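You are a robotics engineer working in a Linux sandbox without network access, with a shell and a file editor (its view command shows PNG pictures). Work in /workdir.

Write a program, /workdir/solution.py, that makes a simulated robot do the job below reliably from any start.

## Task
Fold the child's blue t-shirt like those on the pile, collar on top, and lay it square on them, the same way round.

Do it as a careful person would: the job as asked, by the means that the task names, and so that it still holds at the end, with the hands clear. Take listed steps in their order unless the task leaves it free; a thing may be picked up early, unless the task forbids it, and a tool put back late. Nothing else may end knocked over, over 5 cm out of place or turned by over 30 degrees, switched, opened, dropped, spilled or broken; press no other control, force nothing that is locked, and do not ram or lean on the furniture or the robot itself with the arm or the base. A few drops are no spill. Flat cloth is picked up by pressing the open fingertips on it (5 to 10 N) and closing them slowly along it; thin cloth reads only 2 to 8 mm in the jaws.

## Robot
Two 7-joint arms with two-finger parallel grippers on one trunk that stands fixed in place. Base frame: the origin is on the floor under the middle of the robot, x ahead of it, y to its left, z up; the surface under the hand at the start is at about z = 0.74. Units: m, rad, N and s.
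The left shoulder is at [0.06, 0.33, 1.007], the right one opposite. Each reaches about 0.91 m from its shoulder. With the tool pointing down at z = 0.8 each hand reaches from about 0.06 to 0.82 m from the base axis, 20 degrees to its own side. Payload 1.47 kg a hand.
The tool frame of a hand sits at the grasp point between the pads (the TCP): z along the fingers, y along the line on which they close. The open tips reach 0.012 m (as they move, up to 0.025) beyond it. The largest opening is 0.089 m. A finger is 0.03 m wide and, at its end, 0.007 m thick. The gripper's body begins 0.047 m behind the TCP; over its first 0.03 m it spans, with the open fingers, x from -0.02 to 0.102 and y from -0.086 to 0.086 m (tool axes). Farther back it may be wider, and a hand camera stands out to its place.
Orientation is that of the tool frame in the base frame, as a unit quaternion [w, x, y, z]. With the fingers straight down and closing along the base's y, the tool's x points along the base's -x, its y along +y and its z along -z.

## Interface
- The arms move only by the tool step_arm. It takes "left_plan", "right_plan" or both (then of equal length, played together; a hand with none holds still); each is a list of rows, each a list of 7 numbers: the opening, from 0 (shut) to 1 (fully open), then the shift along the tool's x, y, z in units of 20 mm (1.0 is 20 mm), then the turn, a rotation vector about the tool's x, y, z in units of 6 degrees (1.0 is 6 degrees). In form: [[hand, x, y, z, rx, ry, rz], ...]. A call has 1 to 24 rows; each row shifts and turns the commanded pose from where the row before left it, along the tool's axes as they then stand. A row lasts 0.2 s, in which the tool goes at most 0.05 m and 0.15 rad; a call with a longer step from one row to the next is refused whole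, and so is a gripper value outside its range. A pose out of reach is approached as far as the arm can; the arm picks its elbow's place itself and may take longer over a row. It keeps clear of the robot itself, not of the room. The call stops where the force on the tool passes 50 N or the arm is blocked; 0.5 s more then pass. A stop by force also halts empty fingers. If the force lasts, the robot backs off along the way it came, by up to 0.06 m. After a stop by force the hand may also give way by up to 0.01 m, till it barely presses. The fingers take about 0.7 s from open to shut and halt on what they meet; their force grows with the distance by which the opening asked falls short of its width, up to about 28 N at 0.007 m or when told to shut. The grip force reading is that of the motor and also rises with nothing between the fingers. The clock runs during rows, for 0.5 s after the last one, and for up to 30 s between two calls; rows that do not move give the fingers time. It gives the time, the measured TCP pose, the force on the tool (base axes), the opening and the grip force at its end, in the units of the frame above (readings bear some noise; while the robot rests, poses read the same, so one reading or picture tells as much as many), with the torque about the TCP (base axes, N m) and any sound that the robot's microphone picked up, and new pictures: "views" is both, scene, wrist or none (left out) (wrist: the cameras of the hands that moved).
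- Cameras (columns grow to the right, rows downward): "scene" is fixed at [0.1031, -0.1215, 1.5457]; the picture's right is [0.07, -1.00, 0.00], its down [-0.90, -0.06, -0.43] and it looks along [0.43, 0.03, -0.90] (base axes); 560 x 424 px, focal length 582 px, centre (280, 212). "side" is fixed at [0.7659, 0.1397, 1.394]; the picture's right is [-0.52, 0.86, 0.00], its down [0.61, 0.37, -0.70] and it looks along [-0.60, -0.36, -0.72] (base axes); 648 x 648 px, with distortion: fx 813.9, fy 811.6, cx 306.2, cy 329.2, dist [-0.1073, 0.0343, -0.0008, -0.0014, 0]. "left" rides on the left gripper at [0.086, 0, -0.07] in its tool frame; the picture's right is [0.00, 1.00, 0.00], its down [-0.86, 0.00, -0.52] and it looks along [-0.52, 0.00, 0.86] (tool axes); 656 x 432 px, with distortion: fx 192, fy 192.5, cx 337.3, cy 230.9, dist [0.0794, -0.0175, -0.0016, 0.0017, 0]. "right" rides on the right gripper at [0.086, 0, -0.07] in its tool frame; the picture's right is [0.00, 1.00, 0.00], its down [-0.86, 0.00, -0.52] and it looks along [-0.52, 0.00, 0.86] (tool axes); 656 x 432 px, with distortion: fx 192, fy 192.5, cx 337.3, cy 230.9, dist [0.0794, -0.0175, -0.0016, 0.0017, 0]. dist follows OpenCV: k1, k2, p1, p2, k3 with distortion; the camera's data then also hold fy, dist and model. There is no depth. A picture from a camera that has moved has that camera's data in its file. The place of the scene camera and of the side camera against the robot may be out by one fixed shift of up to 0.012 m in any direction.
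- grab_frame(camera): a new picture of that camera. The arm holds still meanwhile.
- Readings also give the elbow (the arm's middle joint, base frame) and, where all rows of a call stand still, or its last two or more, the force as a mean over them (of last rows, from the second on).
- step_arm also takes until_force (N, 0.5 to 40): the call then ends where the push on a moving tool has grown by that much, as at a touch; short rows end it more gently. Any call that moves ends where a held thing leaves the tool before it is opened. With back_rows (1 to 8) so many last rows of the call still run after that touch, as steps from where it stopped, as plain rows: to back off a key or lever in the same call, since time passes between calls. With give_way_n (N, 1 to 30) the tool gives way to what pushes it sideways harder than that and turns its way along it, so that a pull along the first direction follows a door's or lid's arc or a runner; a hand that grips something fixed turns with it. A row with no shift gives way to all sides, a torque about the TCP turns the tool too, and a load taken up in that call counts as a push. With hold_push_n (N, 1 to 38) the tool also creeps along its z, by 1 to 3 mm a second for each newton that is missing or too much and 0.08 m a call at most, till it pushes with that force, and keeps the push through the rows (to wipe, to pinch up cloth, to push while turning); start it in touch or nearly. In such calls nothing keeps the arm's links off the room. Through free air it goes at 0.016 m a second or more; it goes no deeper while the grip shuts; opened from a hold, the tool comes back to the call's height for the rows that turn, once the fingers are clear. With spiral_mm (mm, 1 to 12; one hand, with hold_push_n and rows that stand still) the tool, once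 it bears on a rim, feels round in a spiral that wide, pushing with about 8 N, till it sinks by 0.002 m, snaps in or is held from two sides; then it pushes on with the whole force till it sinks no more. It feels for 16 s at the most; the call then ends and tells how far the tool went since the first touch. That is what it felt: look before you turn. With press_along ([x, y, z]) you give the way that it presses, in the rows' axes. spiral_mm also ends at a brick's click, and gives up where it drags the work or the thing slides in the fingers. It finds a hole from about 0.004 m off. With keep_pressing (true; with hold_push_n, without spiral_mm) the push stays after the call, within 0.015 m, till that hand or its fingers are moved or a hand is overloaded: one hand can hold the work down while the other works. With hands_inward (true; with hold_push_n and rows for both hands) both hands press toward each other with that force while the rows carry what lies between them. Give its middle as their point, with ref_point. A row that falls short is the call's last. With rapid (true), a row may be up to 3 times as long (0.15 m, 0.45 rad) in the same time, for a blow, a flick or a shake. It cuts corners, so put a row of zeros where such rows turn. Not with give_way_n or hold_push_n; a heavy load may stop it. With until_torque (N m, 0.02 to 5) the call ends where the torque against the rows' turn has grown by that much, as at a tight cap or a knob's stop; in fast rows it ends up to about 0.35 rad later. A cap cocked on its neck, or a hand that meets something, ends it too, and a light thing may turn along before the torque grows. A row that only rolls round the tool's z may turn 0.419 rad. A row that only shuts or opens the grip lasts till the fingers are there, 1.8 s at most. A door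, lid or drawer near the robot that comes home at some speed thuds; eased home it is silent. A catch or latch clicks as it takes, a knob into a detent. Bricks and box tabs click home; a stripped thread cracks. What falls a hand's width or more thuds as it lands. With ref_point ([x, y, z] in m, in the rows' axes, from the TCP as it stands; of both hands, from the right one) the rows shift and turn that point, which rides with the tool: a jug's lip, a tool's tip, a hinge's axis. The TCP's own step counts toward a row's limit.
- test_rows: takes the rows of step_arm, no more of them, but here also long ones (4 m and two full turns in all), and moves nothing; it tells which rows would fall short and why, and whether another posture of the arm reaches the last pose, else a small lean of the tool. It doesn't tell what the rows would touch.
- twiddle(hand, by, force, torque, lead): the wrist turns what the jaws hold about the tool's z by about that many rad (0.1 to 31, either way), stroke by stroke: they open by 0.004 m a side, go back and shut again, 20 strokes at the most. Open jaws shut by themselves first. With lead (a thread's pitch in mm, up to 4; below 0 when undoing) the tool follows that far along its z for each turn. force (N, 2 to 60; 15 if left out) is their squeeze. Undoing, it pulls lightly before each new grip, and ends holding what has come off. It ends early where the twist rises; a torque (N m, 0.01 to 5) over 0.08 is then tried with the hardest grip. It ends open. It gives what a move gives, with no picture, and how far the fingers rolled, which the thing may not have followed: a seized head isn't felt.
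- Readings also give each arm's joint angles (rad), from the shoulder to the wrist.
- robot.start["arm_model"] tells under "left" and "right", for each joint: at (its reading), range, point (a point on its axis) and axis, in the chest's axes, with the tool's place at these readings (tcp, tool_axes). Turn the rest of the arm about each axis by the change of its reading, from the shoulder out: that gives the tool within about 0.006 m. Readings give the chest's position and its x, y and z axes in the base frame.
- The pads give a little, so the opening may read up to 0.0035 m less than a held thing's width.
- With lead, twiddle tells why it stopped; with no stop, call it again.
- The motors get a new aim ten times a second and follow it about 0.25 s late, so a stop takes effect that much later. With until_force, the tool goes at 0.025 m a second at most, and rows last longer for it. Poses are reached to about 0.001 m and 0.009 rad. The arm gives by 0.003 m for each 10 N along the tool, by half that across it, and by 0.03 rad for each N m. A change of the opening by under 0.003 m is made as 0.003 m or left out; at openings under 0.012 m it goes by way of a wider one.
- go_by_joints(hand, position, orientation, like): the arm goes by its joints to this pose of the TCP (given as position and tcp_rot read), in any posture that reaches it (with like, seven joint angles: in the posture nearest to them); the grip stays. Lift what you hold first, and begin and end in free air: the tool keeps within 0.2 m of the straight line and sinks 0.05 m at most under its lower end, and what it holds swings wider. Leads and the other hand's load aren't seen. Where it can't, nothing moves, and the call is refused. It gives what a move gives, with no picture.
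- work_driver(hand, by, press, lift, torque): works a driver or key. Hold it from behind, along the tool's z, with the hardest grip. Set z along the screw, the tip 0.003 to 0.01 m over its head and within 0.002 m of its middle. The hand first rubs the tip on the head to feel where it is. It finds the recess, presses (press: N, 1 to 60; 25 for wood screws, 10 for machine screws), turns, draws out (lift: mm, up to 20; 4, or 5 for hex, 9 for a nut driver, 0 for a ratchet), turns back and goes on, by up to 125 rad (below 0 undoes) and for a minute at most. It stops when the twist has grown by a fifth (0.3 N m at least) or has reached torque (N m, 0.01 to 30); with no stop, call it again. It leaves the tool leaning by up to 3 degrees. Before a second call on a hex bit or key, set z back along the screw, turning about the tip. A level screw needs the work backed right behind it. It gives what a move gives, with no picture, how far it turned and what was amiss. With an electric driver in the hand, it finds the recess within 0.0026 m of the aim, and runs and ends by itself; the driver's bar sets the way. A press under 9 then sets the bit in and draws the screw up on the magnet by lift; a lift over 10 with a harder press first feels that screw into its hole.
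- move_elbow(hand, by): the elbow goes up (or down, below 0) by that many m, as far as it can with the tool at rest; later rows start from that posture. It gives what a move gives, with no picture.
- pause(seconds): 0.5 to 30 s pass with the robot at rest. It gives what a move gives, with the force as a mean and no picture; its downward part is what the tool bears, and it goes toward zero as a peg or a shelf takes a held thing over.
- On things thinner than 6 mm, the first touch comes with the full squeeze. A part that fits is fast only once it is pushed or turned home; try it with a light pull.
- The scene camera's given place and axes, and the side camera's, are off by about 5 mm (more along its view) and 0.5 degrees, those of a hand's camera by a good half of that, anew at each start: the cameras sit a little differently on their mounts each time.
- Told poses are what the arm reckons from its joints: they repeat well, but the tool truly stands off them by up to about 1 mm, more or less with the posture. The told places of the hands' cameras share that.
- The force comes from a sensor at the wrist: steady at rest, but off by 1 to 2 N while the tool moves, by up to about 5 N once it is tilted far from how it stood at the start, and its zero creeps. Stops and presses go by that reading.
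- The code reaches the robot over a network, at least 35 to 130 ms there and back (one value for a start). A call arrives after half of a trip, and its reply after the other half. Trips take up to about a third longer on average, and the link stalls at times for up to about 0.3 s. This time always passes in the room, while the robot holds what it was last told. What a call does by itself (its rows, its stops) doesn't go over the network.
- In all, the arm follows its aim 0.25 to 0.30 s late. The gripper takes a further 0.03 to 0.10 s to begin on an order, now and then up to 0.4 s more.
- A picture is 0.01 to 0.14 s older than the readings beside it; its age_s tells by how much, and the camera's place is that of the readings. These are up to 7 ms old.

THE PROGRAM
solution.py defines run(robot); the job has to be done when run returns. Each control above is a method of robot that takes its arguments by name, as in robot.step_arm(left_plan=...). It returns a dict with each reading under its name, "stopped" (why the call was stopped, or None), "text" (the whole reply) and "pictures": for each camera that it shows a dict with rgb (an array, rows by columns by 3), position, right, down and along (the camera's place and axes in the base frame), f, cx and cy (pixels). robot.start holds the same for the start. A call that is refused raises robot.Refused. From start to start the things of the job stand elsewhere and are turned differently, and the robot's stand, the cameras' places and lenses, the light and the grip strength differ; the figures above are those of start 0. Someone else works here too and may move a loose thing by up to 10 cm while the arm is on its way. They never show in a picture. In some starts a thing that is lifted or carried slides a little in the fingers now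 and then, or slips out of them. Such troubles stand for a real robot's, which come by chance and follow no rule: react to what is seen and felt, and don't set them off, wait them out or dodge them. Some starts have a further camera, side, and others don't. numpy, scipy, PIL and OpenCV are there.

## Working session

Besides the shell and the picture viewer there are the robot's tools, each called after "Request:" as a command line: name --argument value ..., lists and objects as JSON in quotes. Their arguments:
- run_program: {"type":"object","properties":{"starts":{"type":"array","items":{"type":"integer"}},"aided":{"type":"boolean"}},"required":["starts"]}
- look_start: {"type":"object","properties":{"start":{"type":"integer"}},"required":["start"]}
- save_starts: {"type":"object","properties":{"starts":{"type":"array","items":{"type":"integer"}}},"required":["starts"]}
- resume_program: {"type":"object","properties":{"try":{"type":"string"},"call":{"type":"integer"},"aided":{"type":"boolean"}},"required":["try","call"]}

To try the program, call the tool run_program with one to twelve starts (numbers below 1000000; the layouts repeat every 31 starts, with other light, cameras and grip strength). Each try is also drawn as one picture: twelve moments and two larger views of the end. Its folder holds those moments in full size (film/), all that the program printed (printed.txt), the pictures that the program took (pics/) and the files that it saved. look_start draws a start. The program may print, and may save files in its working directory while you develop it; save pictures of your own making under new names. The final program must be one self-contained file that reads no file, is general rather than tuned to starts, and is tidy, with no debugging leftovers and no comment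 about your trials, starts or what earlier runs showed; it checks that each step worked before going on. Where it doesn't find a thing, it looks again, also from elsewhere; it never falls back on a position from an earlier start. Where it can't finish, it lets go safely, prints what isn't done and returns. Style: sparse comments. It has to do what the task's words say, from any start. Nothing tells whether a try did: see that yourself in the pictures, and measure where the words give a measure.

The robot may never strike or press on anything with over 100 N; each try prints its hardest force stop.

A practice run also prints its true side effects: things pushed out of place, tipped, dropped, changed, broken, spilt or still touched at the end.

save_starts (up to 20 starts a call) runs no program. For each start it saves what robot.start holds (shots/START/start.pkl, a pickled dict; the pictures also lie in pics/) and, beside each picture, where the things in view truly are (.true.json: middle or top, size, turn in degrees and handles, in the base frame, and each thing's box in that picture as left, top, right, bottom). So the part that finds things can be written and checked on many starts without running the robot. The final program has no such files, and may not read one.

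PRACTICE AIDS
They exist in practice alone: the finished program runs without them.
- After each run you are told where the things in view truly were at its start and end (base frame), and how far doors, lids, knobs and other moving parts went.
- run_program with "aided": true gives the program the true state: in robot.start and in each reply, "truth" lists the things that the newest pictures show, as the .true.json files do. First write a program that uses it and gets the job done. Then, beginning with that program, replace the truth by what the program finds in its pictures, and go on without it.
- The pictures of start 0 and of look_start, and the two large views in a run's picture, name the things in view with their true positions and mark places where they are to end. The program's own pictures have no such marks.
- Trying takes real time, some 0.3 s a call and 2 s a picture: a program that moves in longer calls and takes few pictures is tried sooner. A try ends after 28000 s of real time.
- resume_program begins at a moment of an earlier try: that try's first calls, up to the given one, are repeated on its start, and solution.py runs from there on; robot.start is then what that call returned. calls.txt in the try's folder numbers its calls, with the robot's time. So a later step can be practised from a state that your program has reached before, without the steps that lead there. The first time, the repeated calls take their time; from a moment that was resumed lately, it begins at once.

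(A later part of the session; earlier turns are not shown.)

Request:
run_program --starts '[632958,259694,753717,364426,807981,701565,957570,855029,751806,662533,937107,538640]'

```text
start 632958: the program ran to its end; ended at 174 s after 105 calls; force stops 0; side effects: none; picture: runs/077_start632958/film.png
truly, at the start (base frame, m): small blue t-shirt middle [0.481, -0.068, 0.742], its own corners (two of the hem, then the upper outer ends) [[0.235, -0.212, 0.742], [0.266, 0.119, 0.742], [0.619, 0.172, 0.743], [0.572, -0.33, 0.743]], the middle of its top edge [0.683, -0.087, 0.742], 100% lying open; folded blue t-shirt middle [0.36, -0.483, 0.771], turned -100.0 degrees; folded blue t-shirt middle [0.37, -0.486, 0.75], turned -103.0 degrees
truly, at the end (base frame, m): small blue t-shirt middle [0.35, -0.479, 0.793], its own corners (two of the hem, then the upper outer ends) [[0.45, -0.456, 0.791], [0.432, -0.528, 0.792], [0.396, -0.44, 0.791], [0.365, -0.534, 0.797]], the middle of its top edge [0.459, -0.501, 0.784], 27% lying open; folded blue t-shirt middle [0.36, -0.483, 0.771], turned -100.0 degrees; folded blue t-shirt middle [0.37, -0.486, 0.75], turned -103.0 degrees; wash basket middle [0.62, 0.46, 0.782], turned -90.0 degrees

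start 259694: the program ran to its end; ended at 160 s after 99 calls; force stops 0; side effects: none; picture: runs/077_start259694/film.png
truly, at the start (base frame, m): small blue t-shirt middle [0.478, 0.073, 0.742], its own corners (two of the hem, then the upper outer ends) [[0.223, -0.054, 0.742], [0.276, 0.274, 0.742], [0.632, 0.304, 0.743], [0.551, -0.194, 0.743]], the middle of its top edge [0.678, 0.041, 0.742], 100% lying open; folded blue t-shirt middle [0.376, -0.437, 0.771], turned -110.0 degrees; folded blue t-shirt middle [0.385, -0.434, 0.75], turned -113.0 degrees
truly, at the end (base frame, m): small blue t-shirt middle [0.362, -0.436, 0.792], its own corners (two of the hem, then the upper outer ends) [[0.452, -0.435, 0.796], [0.425, -0.5, 0.791], [0.416, -0.435, 0.787], [0.367, -0.49, 0.795]], the middle of its top edge [0.47, -0.477, 0.783], 30% lying open; folded blue t-shirt middle [0.376, -0.437, 0.771], turned -110.0 degrees; folded blue t-shirt middle [0.385, -0.434, 0.75], turned -113.0 degrees

start 753717: the program ran to its end; ended at 186 s after 111 calls; force stops 0; side effects: none; picture: runs/077_start753717/film.png
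truly, at the start (base frame, m): small blue t-shirt middle [0.495, 0.053, 0.742], its own corners (two of the hem, then the upper outer ends) [[0.289, -0.144, 0.742], [0.243, 0.186, 0.742], [0.574, 0.319, 0.743], [0.644, -0.181, 0.743]], the middle of its top edge [0.696, 0.081, 0.742], 100% lying open; folded blue t-shirt middle [0.412, -0.443, 0.771], turned -98.0 degrees; folded blue t-shirt middle [0.422, -0.447, 0.75], turned -101.0 degrees
truly, at the end (base frame, m): small blue t-shirt middle [0.398, -0.437, 0.793], its own corners (two of the hem, then the upper outer ends) [[0.497, -0.412, 0.791], [0.482, -0.487, 0.791], [0.449, -0.437, 0.786], [0.409, -0.489, 0.794]], the middle of its top edge [0.509, -0.45, 0.783], 28% lying open; folded blue t-shirt middle [0.412, -0.443, 0.771], turned -98.0 degrees; folded blue t-shirt middle [0.422, -0.447, 0.75], turned -101.0 degrees; wash basket middle [0.62, 0.56, 0.782], turned -90.0 degrees

start 364426: the program ran to its end; ended at 176 s after 109 calls; force stops 0; side effects: none; picture: runs/077_start364426/film.png
truly, at the start (base frame, m): small blue t-shirt middle [0.488, 0.096, 0.742], its own corners (two of the hem, then the upper outer ends) [[0.228, -0.022, 0.742], [0.293, 0.305, 0.742], [0.65, 0.321, 0.743], [0.551, -0.174, 0.743]], the middle of its top edge [0.687, 0.056, 0.742], 100% lying open; folded blue t-shirt middle [0.394, -0.364, 0.771], turned -71.0 degrees; folded blue t-shirt middle [0.403, -0.354, 0.75], turned -74.0 degrees
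truly, at the end (base frame, m): small blue t-shirt middle [0.385, -0.363, 0.793], its own corners (two of the hem, then the upper outer ends) [[0.445, -0.29, 0.79], [0.479, -0.367, 0.79], [0.405, -0.309, 0.791], [0.432, -0.39, 0.796]], the middle of its top edge [0.493, -0.324, 0.783], 29% lying open; folded blue t-shirt middle [0.394, -0.364, 0.771], turned -71.0 degrees; folded blue t-shirt middle [0.403, -0.354, 0.75], turned -74.0 degrees

start 807981: the program ran to its end; ended at 157 s after 100 calls; force stops 0; side effects: none; picture: runs/077_start807981/film.png
truly, at the start (base frame, m): small blue t-shirt middle [0.459, 0.065, 0.742], its own corners (two of the hem, then the upper outer ends) [[0.229, -0.104, 0.742], [0.226, 0.229, 0.742], [0.571, 0.319, 0.743], [0.576, -0.186, 0.743]], the middle of its top edge [0.662, 0.067, 0.742], 100% lying open; folded blue t-shirt middle [0.399, -0.439, 0.771], turned -79.0 degrees
truly, at the end (base frame, m): small blue t-shirt middle [0.397, -0.44, 0.793], its own corners (two of the hem, then the upper outer ends) [[0.479, -0.382, 0.79], [0.491, -0.458, 0.791], [0.441, -0.389, 0.791], [0.429, -0.488, 0.796]], the middle of its top edge [0.506, -0.416, 0.783], 27% lying open; folded blue t-shirt middle [0.399, -0.439, 0.771], turned -79.0 degrees; folded blue t-shirt middle [0.41, -0.427, 0.75], turned -82.0 degrees

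start 701565: the program ran to its end; ended at 158 s after 98 calls; force stops 0; side effects: none; picture: runs/077_start701565/film.png
truly, at the start (base frame, m): small blue t-shirt middle [0.466, -0.029, 0.742], its own corners (two of the hem, then the upper outer ends) [[0.232, -0.191, 0.742], [0.237, 0.141, 0.742], [0.585, 0.221, 0.743], [0.577, -0.283, 0.743]], the middle of its top edge [0.669, -0.032, 0.742], 100% lying open; folded blue t-shirt middle [0.432, -0.464, 0.771], turned -86.0 degrees; folded blue t-shirt middle [0.445, -0.458, 0.75], turned -89.0 degrees
truly, at the end (base frame, m): small blue t-shirt middle [0.431, -0.467, 0.793], its own corners (two of the hem, then the upper outer ends) [[0.518, -0.424, 0.791], [0.511, -0.501, 0.792], [0.473, -0.42, 0.791], [0.466, -0.508, 0.804]], the middle of its top edge [0.544, -0.466, 0.782], 28% lying open; folded blue t-shirt middle [0.43, -0.464, 0.771], turned -86.0 degrees; folded blue t-shirt middle [0.444, -0.458, 0.75], turned -89.0 degrees

start 957570: the program ran to its end; ended at 174 s after 110 calls; force stops 0; side effects: none; picture: runs/077_start957570/film.png
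truly, at the start (base frame, m): small blue t-shirt middle [0.481, 0.039, 0.742], its own corners (two of the hem, then the upper outer ends) [[0.278, -0.161, 0.742], [0.227, 0.168, 0.742], [0.556, 0.306, 0.743], [0.633, -0.193, 0.743]], the middle of its top edge [0.681, 0.07, 0.742], 100% lying open; folded blue t-shirt middle [0.387, -0.364, 0.771], turned -80.0 degrees; folded blue t-shirt middle [0.398, -0.353, 0.75], turned -83.0 degrees
truly, at the end (base frame, m): small blue t-shirt middle [0.372, -0.367, 0.793], its own corners (two of the hem, then the upper outer ends) [[0.44, -0.315, 0.791], [0.454, -0.389, 0.79], [0.413, -0.315, 0.797], [0.418, -0.404, 0.795]], the middle of its top edge [0.49, -0.344, 0.783], 29% lying open; folded blue t-shirt middle [0.387, -0.364, 0.771], turned -80.0 degrees; folded blue t-shirt middle [0.398, -0.353, 0.75], turned -83.0 degrees; wash basket middle [0.62, 0.56, 0.782], turned -90.0 degrees

start 855029: the program ran to its end; ended at 173 s after 111 calls; force stops 0; side effects: none; picture: runs/077_start855029/film.png
truly, at the start (base frame, m): small blue t-shirt middle [0.484, 0.046, 0.742], its own corners (two of the hem, then the upper outer ends) [[0.288, -0.161, 0.742], [0.225, 0.166, 0.742], [0.549, 0.316, 0.743], [0.645, -0.18, 0.743]], the middle of its top edge [0.683, 0.085, 0.742], 100% lying open; wash basket middle [0.62, 0.56, 0.782], turned -90.0 degrees; folded blue t-shirt middle [0.341, -0.43, 0.771], turned -87.0 degrees; folded blue t-shirt middle [0.352, -0.425, 0.75], turned -90.0 degrees
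truly, at the end (base frame, m): small blue t-shirt middle [0.342, -0.426, 0.793], its own corners (two of the hem, then the upper outer ends) [[0.43, -0.377, 0.791], [0.432, -0.46, 0.79], [0.383, -0.377, 0.796], [0.376, -0.469, 0.796]], the middle of its top edge [0.455, -0.414, 0.782], 28% lying open; folded blue t-shirt middle [0.341, -0.43, 0.771], turned -87.0 degrees; folded blue t-shirt middle [0.352, -0.425, 0.75], turned -90.0 degrees; wash basket middle [0.62, 0.56, 0.782], turned -90.0 degrees

start 751806: the program ran to its end; ended at 178 s after 108 calls; force stops 0; side effects: none; picture: runs/077_start751806/film.png
truly, at the start (base frame, m): small blue t-shirt middle [0.532, -0.091, 0.742], its own corners (two of the hem, then the upper outer ends) [[0.303, -0.261, 0.742], [0.298, 0.072, 0.742], [0.643, 0.163, 0.743], [0.651, -0.341, 0.743]], the middle of its top edge [0.735, -0.087, 0.742], 100% lying open; folded blue t-shirt middle [0.385, -0.538, 0.771], turned -97.0 degrees; folded blue t-shirt middle [0.395, -0.541, 0.75], turned -99.0 degrees
truly, at the end (base frame, m): small blue t-shirt middle [0.367, -0.537, 0.792], its own corners (two of the hem, then the upper outer ends) [[0.457, -0.514, 0.79], [0.444, -0.583, 0.79], [0.411, -0.504, 0.792], [0.386, -0.59, 0.795]], the middle of its top edge [0.486, -0.545, 0.783], 29% lying open; folded blue t-shirt middle [0.385, -0.538, 0.771], turned -97.0 degrees; folded blue t-shirt middle [0.395, -0.541, 0.75], turned -99.0 degrees; wash basket middle [0.62, 0.46, 0.782], turned -90.0 degrees

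start 662533: the program ran to its end; ended at 156 s after 99 calls; force stops 0; side effects: none; picture: runs/077_start662533/film.png
truly, at the start (base frame, m): small blue t-shirt middle [0.465, 0.03, 0.742], its own corners (two of the hem, then the upper outer ends) [[0.239, -0.143, 0.742], [0.228, 0.189, 0.742], [0.572, 0.286, 0.743], [0.587, -0.218, 0.743]], the middle of its top edge [0.668, 0.037, 0.742], 100% lying open; folded blue t-shirt middle [0.468, -0.451, 0.771], turned -57.0 degrees; folded blue t-shirt middle [0.473, -0.445, 0.75], turned -59.0 degrees
truly, at the end (base frame, m): small blue t-shirt middle [0.46, -0.458, 0.793], its own corners (two of the hem, then the upper outer ends) [[0.517, -0.381, 0.791], [0.556, -0.446, 0.791], [0.476, -0.398, 0.792], [0.508, -0.489, 0.799]], the middle of its top edge [0.556, -0.397, 0.783], 28% lying open; folded blue t-shirt middle [0.468, -0.451, 0.771], turned -57.0 degrees; folded blue t-shirt middle [0.473, -0.445, 0.75], turned -59.0 degrees; wash basket middle [0.62, 0.56, 0.782], turned -90.0 degrees

start 937107: the program ran to its end; ended at 173 s after 107 calls; force stops 0; side effects: none; picture: runs/077_start937107/film.png
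truly, at the start (base frame, m): small blue t-shirt middle [0.49, 0.008, 0.742], its own corners (two of the hem, then the upper outer ends) [[0.265, -0.167, 0.742], [0.252, 0.165, 0.742], [0.595, 0.265, 0.743], [0.615, -0.239, 0.743]], the middle of its top edge [0.693, 0.017, 0.742], 100% lying open; folded blue t-shirt middle [0.37, -0.38, 0.771], turned -87.0 degrees; folded blue t-shirt middle [0.381, -0.375, 0.75], turned -90.0 degrees; wash basket middle [0.62, 0.56, 0.782], turned -90.0 degrees
truly, at the end (base frame, m): small blue t-shirt middle [0.361, -0.381, 0.793], its own corners (two of the hem, then the upper outer ends) [[0.451, -0.34, 0.791], [0.45, -0.413, 0.791], [0.406, -0.342, 0.791], [0.38, -0.425, 0.795]], the middle of its top edge [0.474, -0.374, 0.783], 28% lying open; folded blue t-shirt middle [0.37, -0.38, 0.771], turned -87.0 degrees; folded blue t-shirt middle [0.381, -0.375, 0.75], turned -90.0 degrees; wash basket middle [0.62, 0.56, 0.782], turned -90.0 degrees

start 538640: the program ran to its end; ended at 179 s after 112 calls; force stops 0; side effects: none; picture: runs/077_start538640/film.png
truly, at the start (base frame, m): small blue t-shirt middle [0.503, 0.084, 0.742], its own corners (two of the hem, then the upper outer ends) [[0.285, -0.099, 0.742], [0.259, 0.233, 0.742], [0.598, 0.345, 0.743], [0.637, -0.158, 0.743]], the middle of its top edge [0.705, 0.1, 0.742], 100% lying open; folded blue t-shirt middle [0.454, -0.351, 0.771], turned -100.0 degrees; folded blue t-shirt middle [0.464, -0.354, 0.75], turned -102.0 degrees; wash basket middle [0.62, 0.61, 0.782], turned -90.0 degrees
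truly, at the end (base frame, m): small blue t-shirt middle [0.437, -0.349, 0.792], its own corners (two of the hem, then the upper outer ends) [[0.529, -0.327, 0.79], [0.509, -0.406, 0.79], [0.485, -0.318, 0.794], [0.454, -0.403, 0.795]], the middle of its top edge [0.554, -0.371, 0.783], 29% lying open; folded blue t-shirt middle [0.454, -0.351, 0.771], turned -100.0 degrees; folded blue t-shirt middle [0.464, -0.354, 0.75], turned -102.0 degrees
```

```bash
cd /workdir/dev; python fin.py 077
```

```text
662533 layout 1 outline mm: fold -109 collar 112 left 92 right -95; size 222 x 188; fill 0.90 | 
701565 layout 4 outline mm: fold -111 collar 115 left 87 right -103; size 226 x 190; fill 0.90 | 
259694 layout 7 outline mm: fold -117 collar 108 left 87 right -102; size 225 x 188; fill 0.91 | 
855029 layout 18 outline mm: fold -101 collar 125 left 101 right -88; size 225 x 189; fill 0.90 | 
807981 layout 28 outline mm: fold -103 collar 122 left 92 right -101; size 225 x 193; fill 0.87 | 
957570 layout 11 outline mm: fold -116 collar 115 left 93 right -98; size 232 x 192; fill 0.91 | 
937107 layout 8 outline mm: fold -107 collar 113 left 95 right -102; size 220 x 196; fill 0.91 | 
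364426 layout 21 outline mm: fold -110 collar 125 left 103 right -96; size 235 x 199; fill 0.89 | 
751806 layout 25 outline mm: fold -122 collar 105 left 95 right -96; size 227 x 191; fill 0.91 | 
632958 layout 0 outline mm: fold -108 collar 113 left 101 right -93; size 222 x 194; fill 0.89 | 
753717 layout 14 outline mm: fold -112 collar 110 left 100 right -85; size 222 x 185; fill 0.90 | 
538640 layout 15 outline mm: fold -123 collar 110 left 98 right -95; size 233 x 193; fill 0.92 | 
```

View /workdir/out/m.png

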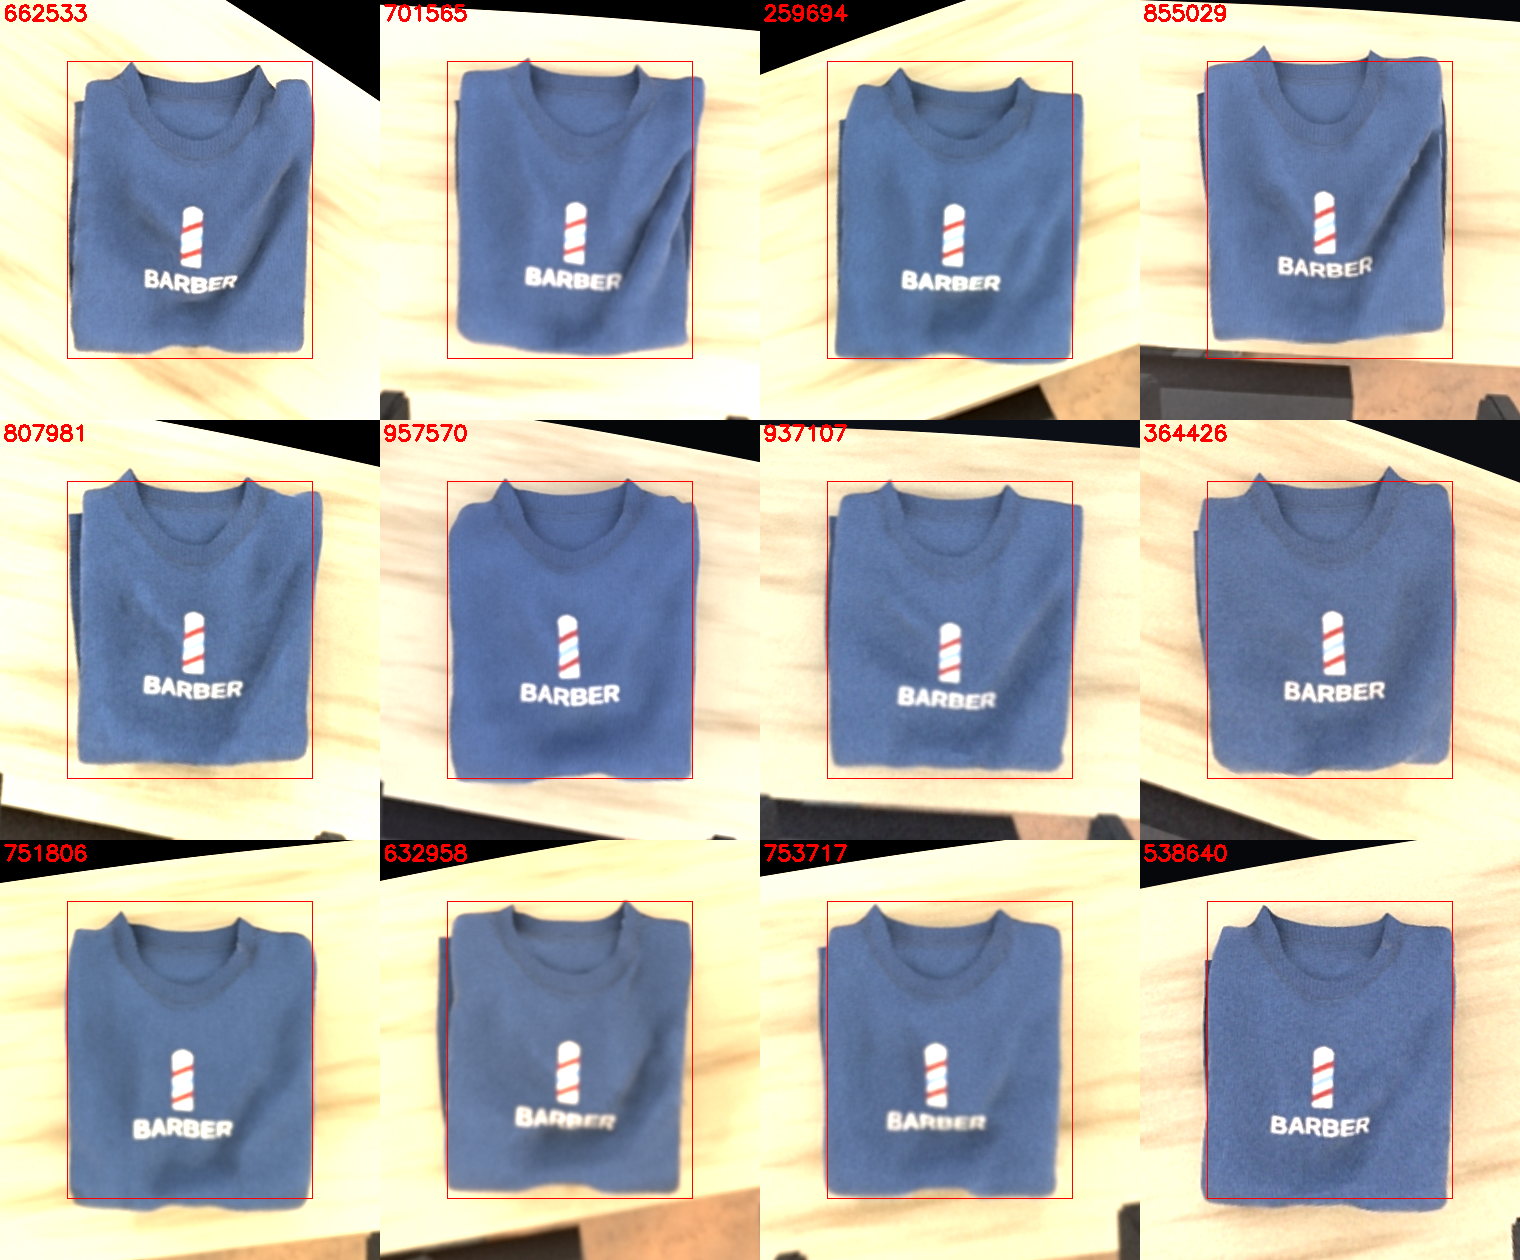

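```bash
cd /workdir; cmp solution.py dev/full.py && cmp solution.py dev/final_v1.py && echo same; wc -l solution.py; ls
```

```text
same
786 solution.py
dev
mk.sh
out
pics
runs
shots
solution.py
start0
```

```bash
cd /workdir; sed -n 1,420p solution.py
```

```text
"""Fold the t-shirt like those on the pile and lay it on them.

The shirt lies face down. Both sides are folded in, then the collar is brought down to the hem.
The packet is turned on the table, slid behind the pile and drawn onto it by its fold.
Everything is found with the hands' cameras, by fitting the outline that the shirt should have by then.
"""
from contextlib import suppress
from dataclasses import dataclass, replace

import cv2
import numpy as np
from scipy.spatial import cKDTree
from scipy.spatial.transform import Rotation

DEG = np.pi / 180
SIDE = {'left': 1, 'right': -1}
TABLE = 0.74
CLEAR = TABLE + 0.16                    # the fingertips pass over everything at this height
JAW = 0.0888                            # largest opening
TIP = 0.025                             # shut fingertips beyond the TCP
ONE_LAYER, TWO_LAYERS = 0.0008, 0.0017  # least openings of shut jaws with cloth in them
CAMERA = np.array([0.086, 0, -0.07])
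WRIST, WRIST_OFFSET = 0.272, 0.076
REACH = (0.175, 0.622)                  # shoulder to wrist, with the elbow neither shut nor straight
DOWN = np.diag([-1.0, 1.0, -1.0])

# Halves of the shirt's outlines: u towards the collar, v from the centre line.
NECKLINE = [(0.432, 0.066), (0.44, 0.053), (0.429, 0.028), (0.426, 0)]
OPEN_SIDE = [(0, 0), (0, 0.165), (0.261, 0.167), (0.246, 0.205), (0.335, 0.263), (0.391, 0.165)] + NECKLINE
FOLDED_SIDE = [(0, 0), (0, 0.093), (0.421, 0.093)] + NECKLINE
PACKET_SIDE = [(-0.11, 0), (-0.11, 0.088), (0.088, 0.09), (0.11, 0.05), (0.101, 0.028), (0.098, 0)]

CELL = 0.002
ORIGIN = np.array([0.13, -0.80])
GRID = np.stack(np.meshgrid(np.arange(450), np.arange(720), indexing='ij'), -1) * CELL + ORIGIN


class Trouble(Exception):
    pass


# ---------------------------------------------------------------- shapes

def unit(angle):
    return np.array([np.cos(angle), np.sin(angle)])


def across(v):
    return np.array([-v[1], v[0]])


def wrap(angle):
    return (angle + np.pi) % (2 * np.pi) - np.pi


def pattern(left, right):
    return np.vstack([np.array(left, float), np.array(right, float)[-2:0:-1] * [1, -1]])


OPEN = pattern(OPEN_SIDE, OPEN_SIDE)
HALF = pattern(OPEN_SIDE, FOLDED_SIDE)
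STRIP = pattern(FOLDED_SIDE, FOLDED_SIDE)
PACKET = pattern(PACKET_SIDE, PACKET_SIDE)


@dataclass
class Shape:
    """An outline placed on the table."""
    outline: np.ndarray
    origin: np.ndarray
    angle: float
    scale: np.ndarray
    height: float
    printed: int = 0  # cells inside it that are not blue

    @property
    def u(self):
        return unit(self.angle)

    @property
    def v(self):
        return across(self.u)

    @property
    def size(self):
        return np.ptp(self.outline, axis=0) * self.scale

    @property
    def middle(self):
        return self.place((self.outline.min(0) + self.outline.max(0)) / 2)

    def place(self, points):
        return self.origin + (np.asarray(points) * self.scale) @ np.array([self.u, self.v])

    def local(self, points):
        return (points - self.origin) @ np.array([self.u, self.v]).T

    def border(self):
        """Points along the outline and their outward normals."""
        corners = self.place(self.outline)
        points, normals = [], []
        for a, b in zip(corners, np.roll(corners, -1, 0)):
            n = max(1, int(np.linalg.norm(b - a) / CELL))
            points.append(a + np.outer((np.arange(n) + 0.5) / n, b - a))
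            normals.append(np.tile(across(b - a) / np.linalg.norm(b - a), (n, 1)))
        return np.vstack(points), np.vstack(normals)

    def depth(self):
        """How far inside the outline each cell of the grid lies (below 0: outside)."""
        corners = np.int32(np.round((self.place(self.outline) - ORIGIN) / CELL))[:, ::-1]
        mask = cv2.fillPoly(np.zeros(GRID.shape[:2], np.uint8), [corners], 1)
        return CELL * (cv2.distanceTransform(mask, cv2.DIST_L2, 3) - cv2.distanceTransform(1 - mask, cv2.DIST_L2, 3))

    def gap(self, other):
        return cKDTree(self.border()[0]).query(other.border()[0])[0].min()


# ---------------------------------------------------------------- arms

def pose(xy, z, yaw, lean=(0, 0), opening=JAW):
    """Fingertip place, yaw, the way the wrist leans off the vertical (rad), opening."""
    return np.array([xy[0], xy[1], z, yaw, lean[0], lean[1], opening], float)


def shifted(p, xy=(0, 0), z=0.0, opening=None):
    return pose(p[:2] + xy, p[2] + z, p[3], p[4:6], p[6] if opening is None else opening)


def tool_axes(p):
    return (Rotation.from_rotvec([-p[5], p[4], 0]) * Rotation.from_rotvec([0, 0, p[3]])).as_matrix() @ DOWN


def dip(p):
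    """How far the lowest corner of the fingertips is below their middle."""
    return np.abs(tool_axes(p)[2, :2]) @ (0.012, p[6] / 2 + 0.005)


def overhead(xy, z, yaw):
    """The pose that has the hand's camera at this place, with a free view down."""
    p = pose(xy, z, yaw, 13 * DEG * unit(yaw))
    p[:3] += tool_axes(p) @ ([0, 0, TIP] - CAMERA)
    return p


class Arms:
    def __init__(self, robot):
        self.robot, self.reading = robot, robot.start
        chest, axes = np.array(robot.start['chest position']), np.array(robot.start['chest axes'])
        self.shoulder = {h: chest + np.array(robot.start['arm_model'][h]['point'][0]) @ axes for h in SIDE}
        self.opening = {h: self.width(h) for h in SIDE}

    def width(self, hand):
        return self.reading[hand + '_grip_width']

    def tool(self, hand):
        w, x, y, z = self.reading[hand + '_tcp_rot']
        return np.array(self.reading[hand + '_position']), Rotation.from_quat([x, y, z, w]).as_matrix()

    def pose(self, hand):
        tcp, axes = self.tool(hand)
        tip = tcp + TIP * axes[:, 2]
        lean = -axes[:2, 2] / np.sinc(np.arccos(np.clip(-axes[2, 2], -1, 1)) / np.pi)
        upright = Rotation.from_rotvec([lean[1], -lean[0], 0]).as_matrix() @ axes @ DOWN
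        out = tip - self.shoulder[hand]
        # The last joint tells which full turn the wrist is in.
        rough = SIDE[hand] * (self.reading[hand + '_joint angles'][6] + np.pi) + np.arctan2(out[1], out[0])
        yaw = rough + wrap(np.arctan2(upright[1, 0], upright[0, 0]) - rough)
        return pose(tip, tip[2], yaw, lean, self.opening[hand])

    def stretch(self, hand, p):
        axis = tool_axes(p)[:, 2]
        d = p[:3] - WRIST * axis - self.shoulder[hand]
        return np.hypot(d @ axis, np.linalg.norm(np.cross(d, axis)) - WRIST_OFFSET)

    def within_reach(self, hand, p, level=False):
        """The pose, leaned as little as the reach asks; level keeps both fingertips equally high."""
        way = unit(p[3]) if level else p[:2] - self.shoulder[hand][:2]
        for extra in sorted(range(-30, 51), key=abs):
            q = p.copy()
            q[4:6] += extra * DEG * way / np.linalg.norm(way)
            if REACH[0] <= self.stretch(hand, q) <= REACH[1]:
                q[2] += max(0, dip(q) - dip(p))
                return q
        raise Trouble(f'the {hand} hand cannot reach {np.round(p[:3], 2)}')

    def rows(self, hand, path):
        tcp, axes = self.tool(hand)
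        rows = []
        for p in path:
            new_axes = tool_axes(p)
            new_tcp = p[:3] - TIP * new_axes[:, 2]
            turn = Rotation.from_matrix(axes.T @ new_axes).as_rotvec()
            rows.append(np.r_[np.clip(p[6] / JAW, 0, 1), axes.T @ (new_tcp - tcp) / 0.02, turn / (6 * DEG)].tolist())
            tcp, axes = new_tcp, new_axes
        return rows

    def play(self, plans, **options):
        try:
            self.reading = self.robot.step_arm(**{h + '_plan': rows for h, rows in plans.items()}, **options)
        except self.robot.Refused as why:
            raise Trouble(f'the move was refused ({why})') from None
        self.opening.update({h: rows[-1][0] * JAW for h, rows in plans.items()})
        if self.reading['stopped']:
            raise Trouble(f"the move was stopped ({self.reading['stopped']})")

    def move(self, ways, step=0.04, level=False, **options):
        """Take each hand through its pose or list of poses, all hands in step."""
        ways = {h: [self.pose(h)] + [self.within_reach(h, p, level) for p in np.atleast_2d(way)]
                for h, way in ways.items()}
        legs = {h: np.diff(way, axis=0) for h, way in ways.items()}
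        lengths = [np.maximum(np.linalg.norm(d[:, :3], axis=1) / step, np.linalg.norm(d[:, 3:6], axis=1) / 0.125)
                   for d in legs.values()]
        counts = np.maximum(np.ceil(np.max(lengths, axis=0)), 1).astype(int)
        plans = {h: self.rows(h, [p + d * (k + 1) / n for p, d, n in zip(way, legs[h], counts) for k in range(n)])
                 for h, way in ways.items()}
        for i in range(0, counts.sum(), 24):
            self.play({h: rows[i:i + 24] for h, rows in plans.items()}, **options)
        for h, way in ways.items():
            miss = self.pose(h) - way[-1]
            if np.linalg.norm(miss[:2 if options else 3]) > 0.015 or np.linalg.norm(miss[3:6]) > 0.15:
                raise Trouble(f'the {h} hand fell short of its aim')

    def elbows_out(self):
        for hand in SIDE:
            like = np.array(self.reading[hand + '_joint angles'])
            if abs(like[2] - 0.45) > 0.3:
                like[[0, 2]] = like[0] + like[2] - 0.45, 0.45
                with suppress(self.robot.Refused):
                    self.reading = self.robot.go_by_joints(
                        hand=hand, position=list(self.reading[hand + '_position']),
                        orientation=list(self.reading[hand + '_tcp_rot']), like=like.tolist())

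    def press(self, hands, force):
        for _ in range(5):
            self.play({h: [[self.opening[h] / JAW] + [0] * 6] * 4 for h in hands}, hold_push_n=force)
            if all(self.reading[h + '_force'][2] > 0.6 * force for h in hands):
                return
        raise Trouble('the fingers found nothing to press on')

    def rise(self):
        """Lift both hands clear. The robot may stop on the way, as cloth comes off the open fingers."""
        for tries_left in 2, 1, 0:
            low = {h: shifted(p, z=CLEAR - p[2]) for h in SIDE if (p := self.pose(h))[2] < CLEAR - 0.02}
            try:
                return self.move(low) if low else None
            except Trouble:
                if not tries_left:
                    raise

    def spheres(self):
        """Balls that cover both hands, to tell what they hide from a camera."""
        for hand in SIDE:
            tcp, axes = self.tool(hand)
            y = self.width(hand) / 2
            balls = [(x, s * (y + dy), z, r) for s in (1, -1) for x in (-0.009, 0.009)
                     for dy, z, r in ((0.003, 0.016, 0.012), (0.005, 0.004, 0.013), (0.008, -0.01, 0.016),
                                      (0.014, -0.025, 0.021), (0.018, -0.042, 0.026))]
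            balls += [(0, s, -0.075, 0.042) for s in (-0.04, -0.02, 0, 0.02, 0.04)]
            balls += [(0, 0, z, 0.062) for z in (-0.12, -0.16, -0.2, -0.25)] + [(0.09, 0, -0.075, 0.04)]
            for *centre, radius in balls:
                yield tcp + axes @ centre, radius

    def picture(self, hand):
        return dict(self.robot.grab_frame(camera=hand)['pictures'][hand], hidden=list(self.spheres()))


# ---------------------------------------------------------------- seeing

def top_view(pic, height):
    """The picture laid on the grid at that height, and how well it shows each cell (0: not at all)."""
    rays = (np.dstack([GRID, np.full(GRID.shape[:2], height)]) - pic['position']).astype(np.float32)
    rays /= np.linalg.norm(rays, axis=2, keepdims=True)
    depth = np.maximum(rays @ np.float32(pic['along']), 0.05)
    x, y = rays @ np.float32(pic['right']) / depth, rays @ np.float32(pic['down']) / depth
    k1, k2, p1, p2, k3 = pic.get('dist', [0] * 5)
    r2 = x * x + y * y
    radial = 1 + r2 * (k1 + r2 * (k2 + r2 * k3))
    col = pic['f'] * (x * radial + 2 * p1 * x * y + p2 * (r2 + 2 * x * x)) + pic['cx']
    row = pic.get('fy', pic['f']) * (y * radial + p1 * (r2 + 2 * y * y) + 2 * p2 * x * y) + pic['cy']
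    rows, cols = pic['rgb'].shape[:2]
    seen = (r2 < 3.2) & (col > 2) & (col < cols - 3) & (row > 2) & (row < rows - 3) & (rays[..., 2] < -0.4)
    for centre, radius in pic['hidden']:
        d = np.float32(centre - pic['position'])
        if d @ d > radius ** 2:
            seen &= rays @ d < np.sqrt(d @ d - radius ** 2)
    rgb = cv2.remap(np.float32(pic['rgb']), np.float32(col), np.float32(row), cv2.INTER_LINEAR)
    return rgb, seen * rays[..., 2] ** 8


class View:
    """Where the pictures show blue cloth, taken to lie at one height. The slack widens what a match allows."""

    def __init__(self, pictures, height, slack=0.0):
        self.slack, total, weight = slack, 0, 0
        for pic in pictures:
            rgb, w = top_view(pic, height)
            rgb = cv2.GaussianBlur(rgb, (0, 0), 0.7)
            blue = (rgb[..., 2] - rgb[..., 0]) / (rgb[..., 2] + rgb[..., 0] + 20)
            cloth = blue[(blue > 0.13) & (w > 0)]
            total = total + w * (blue - (np.median(cloth) - 0.14 if cloth.size > 200 else 0.13))
            weight = weight + w
        self.seen = weight > 0
        blobs = cv2.morphologyEx(np.uint8(total > 0), cv2.MORPH_OPEN, np.ones((3, 3)))
        contours = [c for c in cv2.findContours(blobs, cv2.RETR_EXTERNAL, cv2.CHAIN_APPROX_NONE)[0] if len(c) > 40]
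        filled = cv2.drawContours(np.zeros_like(blobs), contours, -1, 1, -1)
        self.cloth = filled > 0
        self.printed = self.cloth & (total < 0)
        rim = cv2.morphologyEx(filled, cv2.MORPH_GRADIENT, cv2.getStructuringElement(cv2.MORPH_CROSS, (3, 3)))
        self.edge = GRID[(rim & cv2.erode(np.uint8(self.seen), np.ones((5, 5)))) > 0]

    def search(self, shape, radius, turn):
        """The shape's best rough place within that distance and angle of where it is."""
        coarse, places = 3 * CELL, GRID[::3, ::3]
        half = int(np.abs(shape.outline - shape.outline.mean(0)).max() * 1.5 / coarse) + 5
        image = np.pad(np.where(self.cloth, 1, -1 * self.seen).astype(np.float32)[::3, ::3], half)
        too_far = np.linalg.norm(places - shape.middle, axis=2) > radius
        best, best_score = shape, -np.inf
        for angle in shape.angle + np.arange(-turn, turn + 1e-6, 5 * DEG):
            turned = replace(shape, angle=angle)
            corners = np.int32(np.round((turned.place(shape.outline) - turned.middle) / coarse))[:, ::-1] + half
            inside = cv2.fillPoly(np.zeros((2 * half + 1,) * 2, np.float32), [corners], 1)
            score = cv2.matchTemplate(image, 2 * inside - cv2.dilate(inside, np.ones((9, 9))), cv2.TM_CCORR)
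            score[too_far] = -np.inf
            if score.max() > best_score:
                best_score = score.max()
                best = replace(turned, origin=turned.origin - turned.middle + places.reshape(-1, 2)[score.argmax()])
        return best

    def fit(self, shape, free=5, near=None, radius=0.11):
        """Draw the shape onto the cloth's edge: by shifting (free=2), also turning (3), also scaling (5)."""
        edge = self.edge if near is None else self.edge[np.linalg.norm(self.edge - near, axis=1) < radius]
        for spread in (0.015, 0.015, 0.01, 0.01, 0.006, 0.006, 0.004, 0.004, 0.004) if len(edge) else ():
            points, normals = shape.border()
            distance, i = cKDTree(points).query(edge)
            p, n = points[i], normals[i]
            arm = p - shape.origin
            slopes = np.c_[n, n[:, 1] * arm[:, 0] - n[:, 0] * arm[:, 1],
                           (n @ shape.u) * (arm @ shape.u), (n @ shape.v) * (arm @ shape.v)][:, :free]
            weighted = slopes.T * (distance < 3 * spread) / (1 + (distance / spread) ** 2)
            damping = np.diag([2, 2, 0.05, 0.05, 0.05][:free])
            d = np.zeros(5)
            d[:free] = np.linalg.solve(weighted @ slopes + damping, weighted @ np.sum((edge - p) * n, axis=1))
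            shape = replace(shape, origin=shape.origin + d[:2], angle=shape.angle + d[2],
                            scale=shape.scale * (1 + d[3:]))
        return shape

    def misfit(self, shape, margin, near=None, radius=0.11):
        """The share of a band along the outline, that margin away from it, which shows the wrong thing."""
        depth = shape.depth()
        band = self.seen & (np.abs(depth) > margin) & (np.abs(depth) < margin + 0.012)
        if near is not None:
            band &= np.linalg.norm(GRID - near, axis=2) < radius
        if band.sum() < (150 if near is not None else 6 * len(shape.border()[0])):
            return 1.0
        return np.mean(self.cloth[band] != (depth[band] > 0))

    def matches(self, shape, near=None):
        # A close picture is slanted, so that the edges of a thick thing show out of place.
        slant = 0 if near is None else 0.5 * (shape.height - TABLE)
        return self.misfit(shape, 0.01 + slant + self.slack, near) < 0.05

    def find(self, shape, radius, turn, free=5):
        found = self.fit(self.search(shape, radius, turn), free)
        return found if self.matches(found) and np.abs(found.scale - 1).max() < 0.2 else None


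def pile_height(pictures, pile):
    """The height at which two pictures of the pile's top agree best."""
    inner = np.all(np.abs(pile.local(GRID)) < 0.4 * pile.size, axis=2)

    def agreement(height):
        (a, seen_a), (b, seen_b) = (top_view(p, height) for p in pictures)
        both = inner & (seen_a * seen_b > 0)
        return np.corrcoef(a[both, 0], b[both, 0])[0, 1] if both.sum() > 100 else -1

    rough = max(TABLE + np.arange(0.01, 0.11, 0.012), key=agreement)
    return max(rough + np.arange(-0.006, 0.007, 0.003), key=agreement)


# ---------------------------------------------------------------- the job

@dataclass
class Grip:
    """A pinch on the cloth's edge, given in the shape's own frame."""
    edge: tuple
    outward: float
    yaw: float
    bite: float
    lean: float
    splay: float = 0.0

    def pose(self, shape, z):
        out = unit(shape.angle + self.outward)
        opening = self.bite + 0.01
        return pose(shape.place(self.edge) + out * (opening / 2 - self.bite), z, shape.angle + self.yaw,
                    out * self.lean + shape.v * self.splay, opening)


class Job:
    def __init__(self, robot):
        self.arms = Arms(robot)
        self.shirt = Shape(OPEN, np.array([0.28, 0.0]), 0.0, np.ones(2), TABLE + 0.002)  # where the search begins
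        self.pile = self.packet = None
        self.lifted = False
        self.deeper = 0.0  # added to the bite after a pinch that held too little
        self.slack = 0.0   # added to what a match allows, after each trouble in a row
        self.trail = {}    # the poses that the held cloth has been taken through

    # looking

    def look(self, spots):
        """Pictures from these poses. The hands go sideways first, so that they pass each other widely."""
        self.arms.rise()
        now = {h: self.arms.pose(h) for h in spots}
        self.arms.move({h: [now[h] + (p - now[h]) * [0.1, 0.7, 0.4, 0.4, 0.4, 0.4, 1], p] for h, p in spots.items()})
        return [self.arms.picture(hand) for hand in spots]

    def look_down(self, xy):
        return self.look({'right': overhead(xy, TABLE + 0.32, -np.pi)})[0]
```

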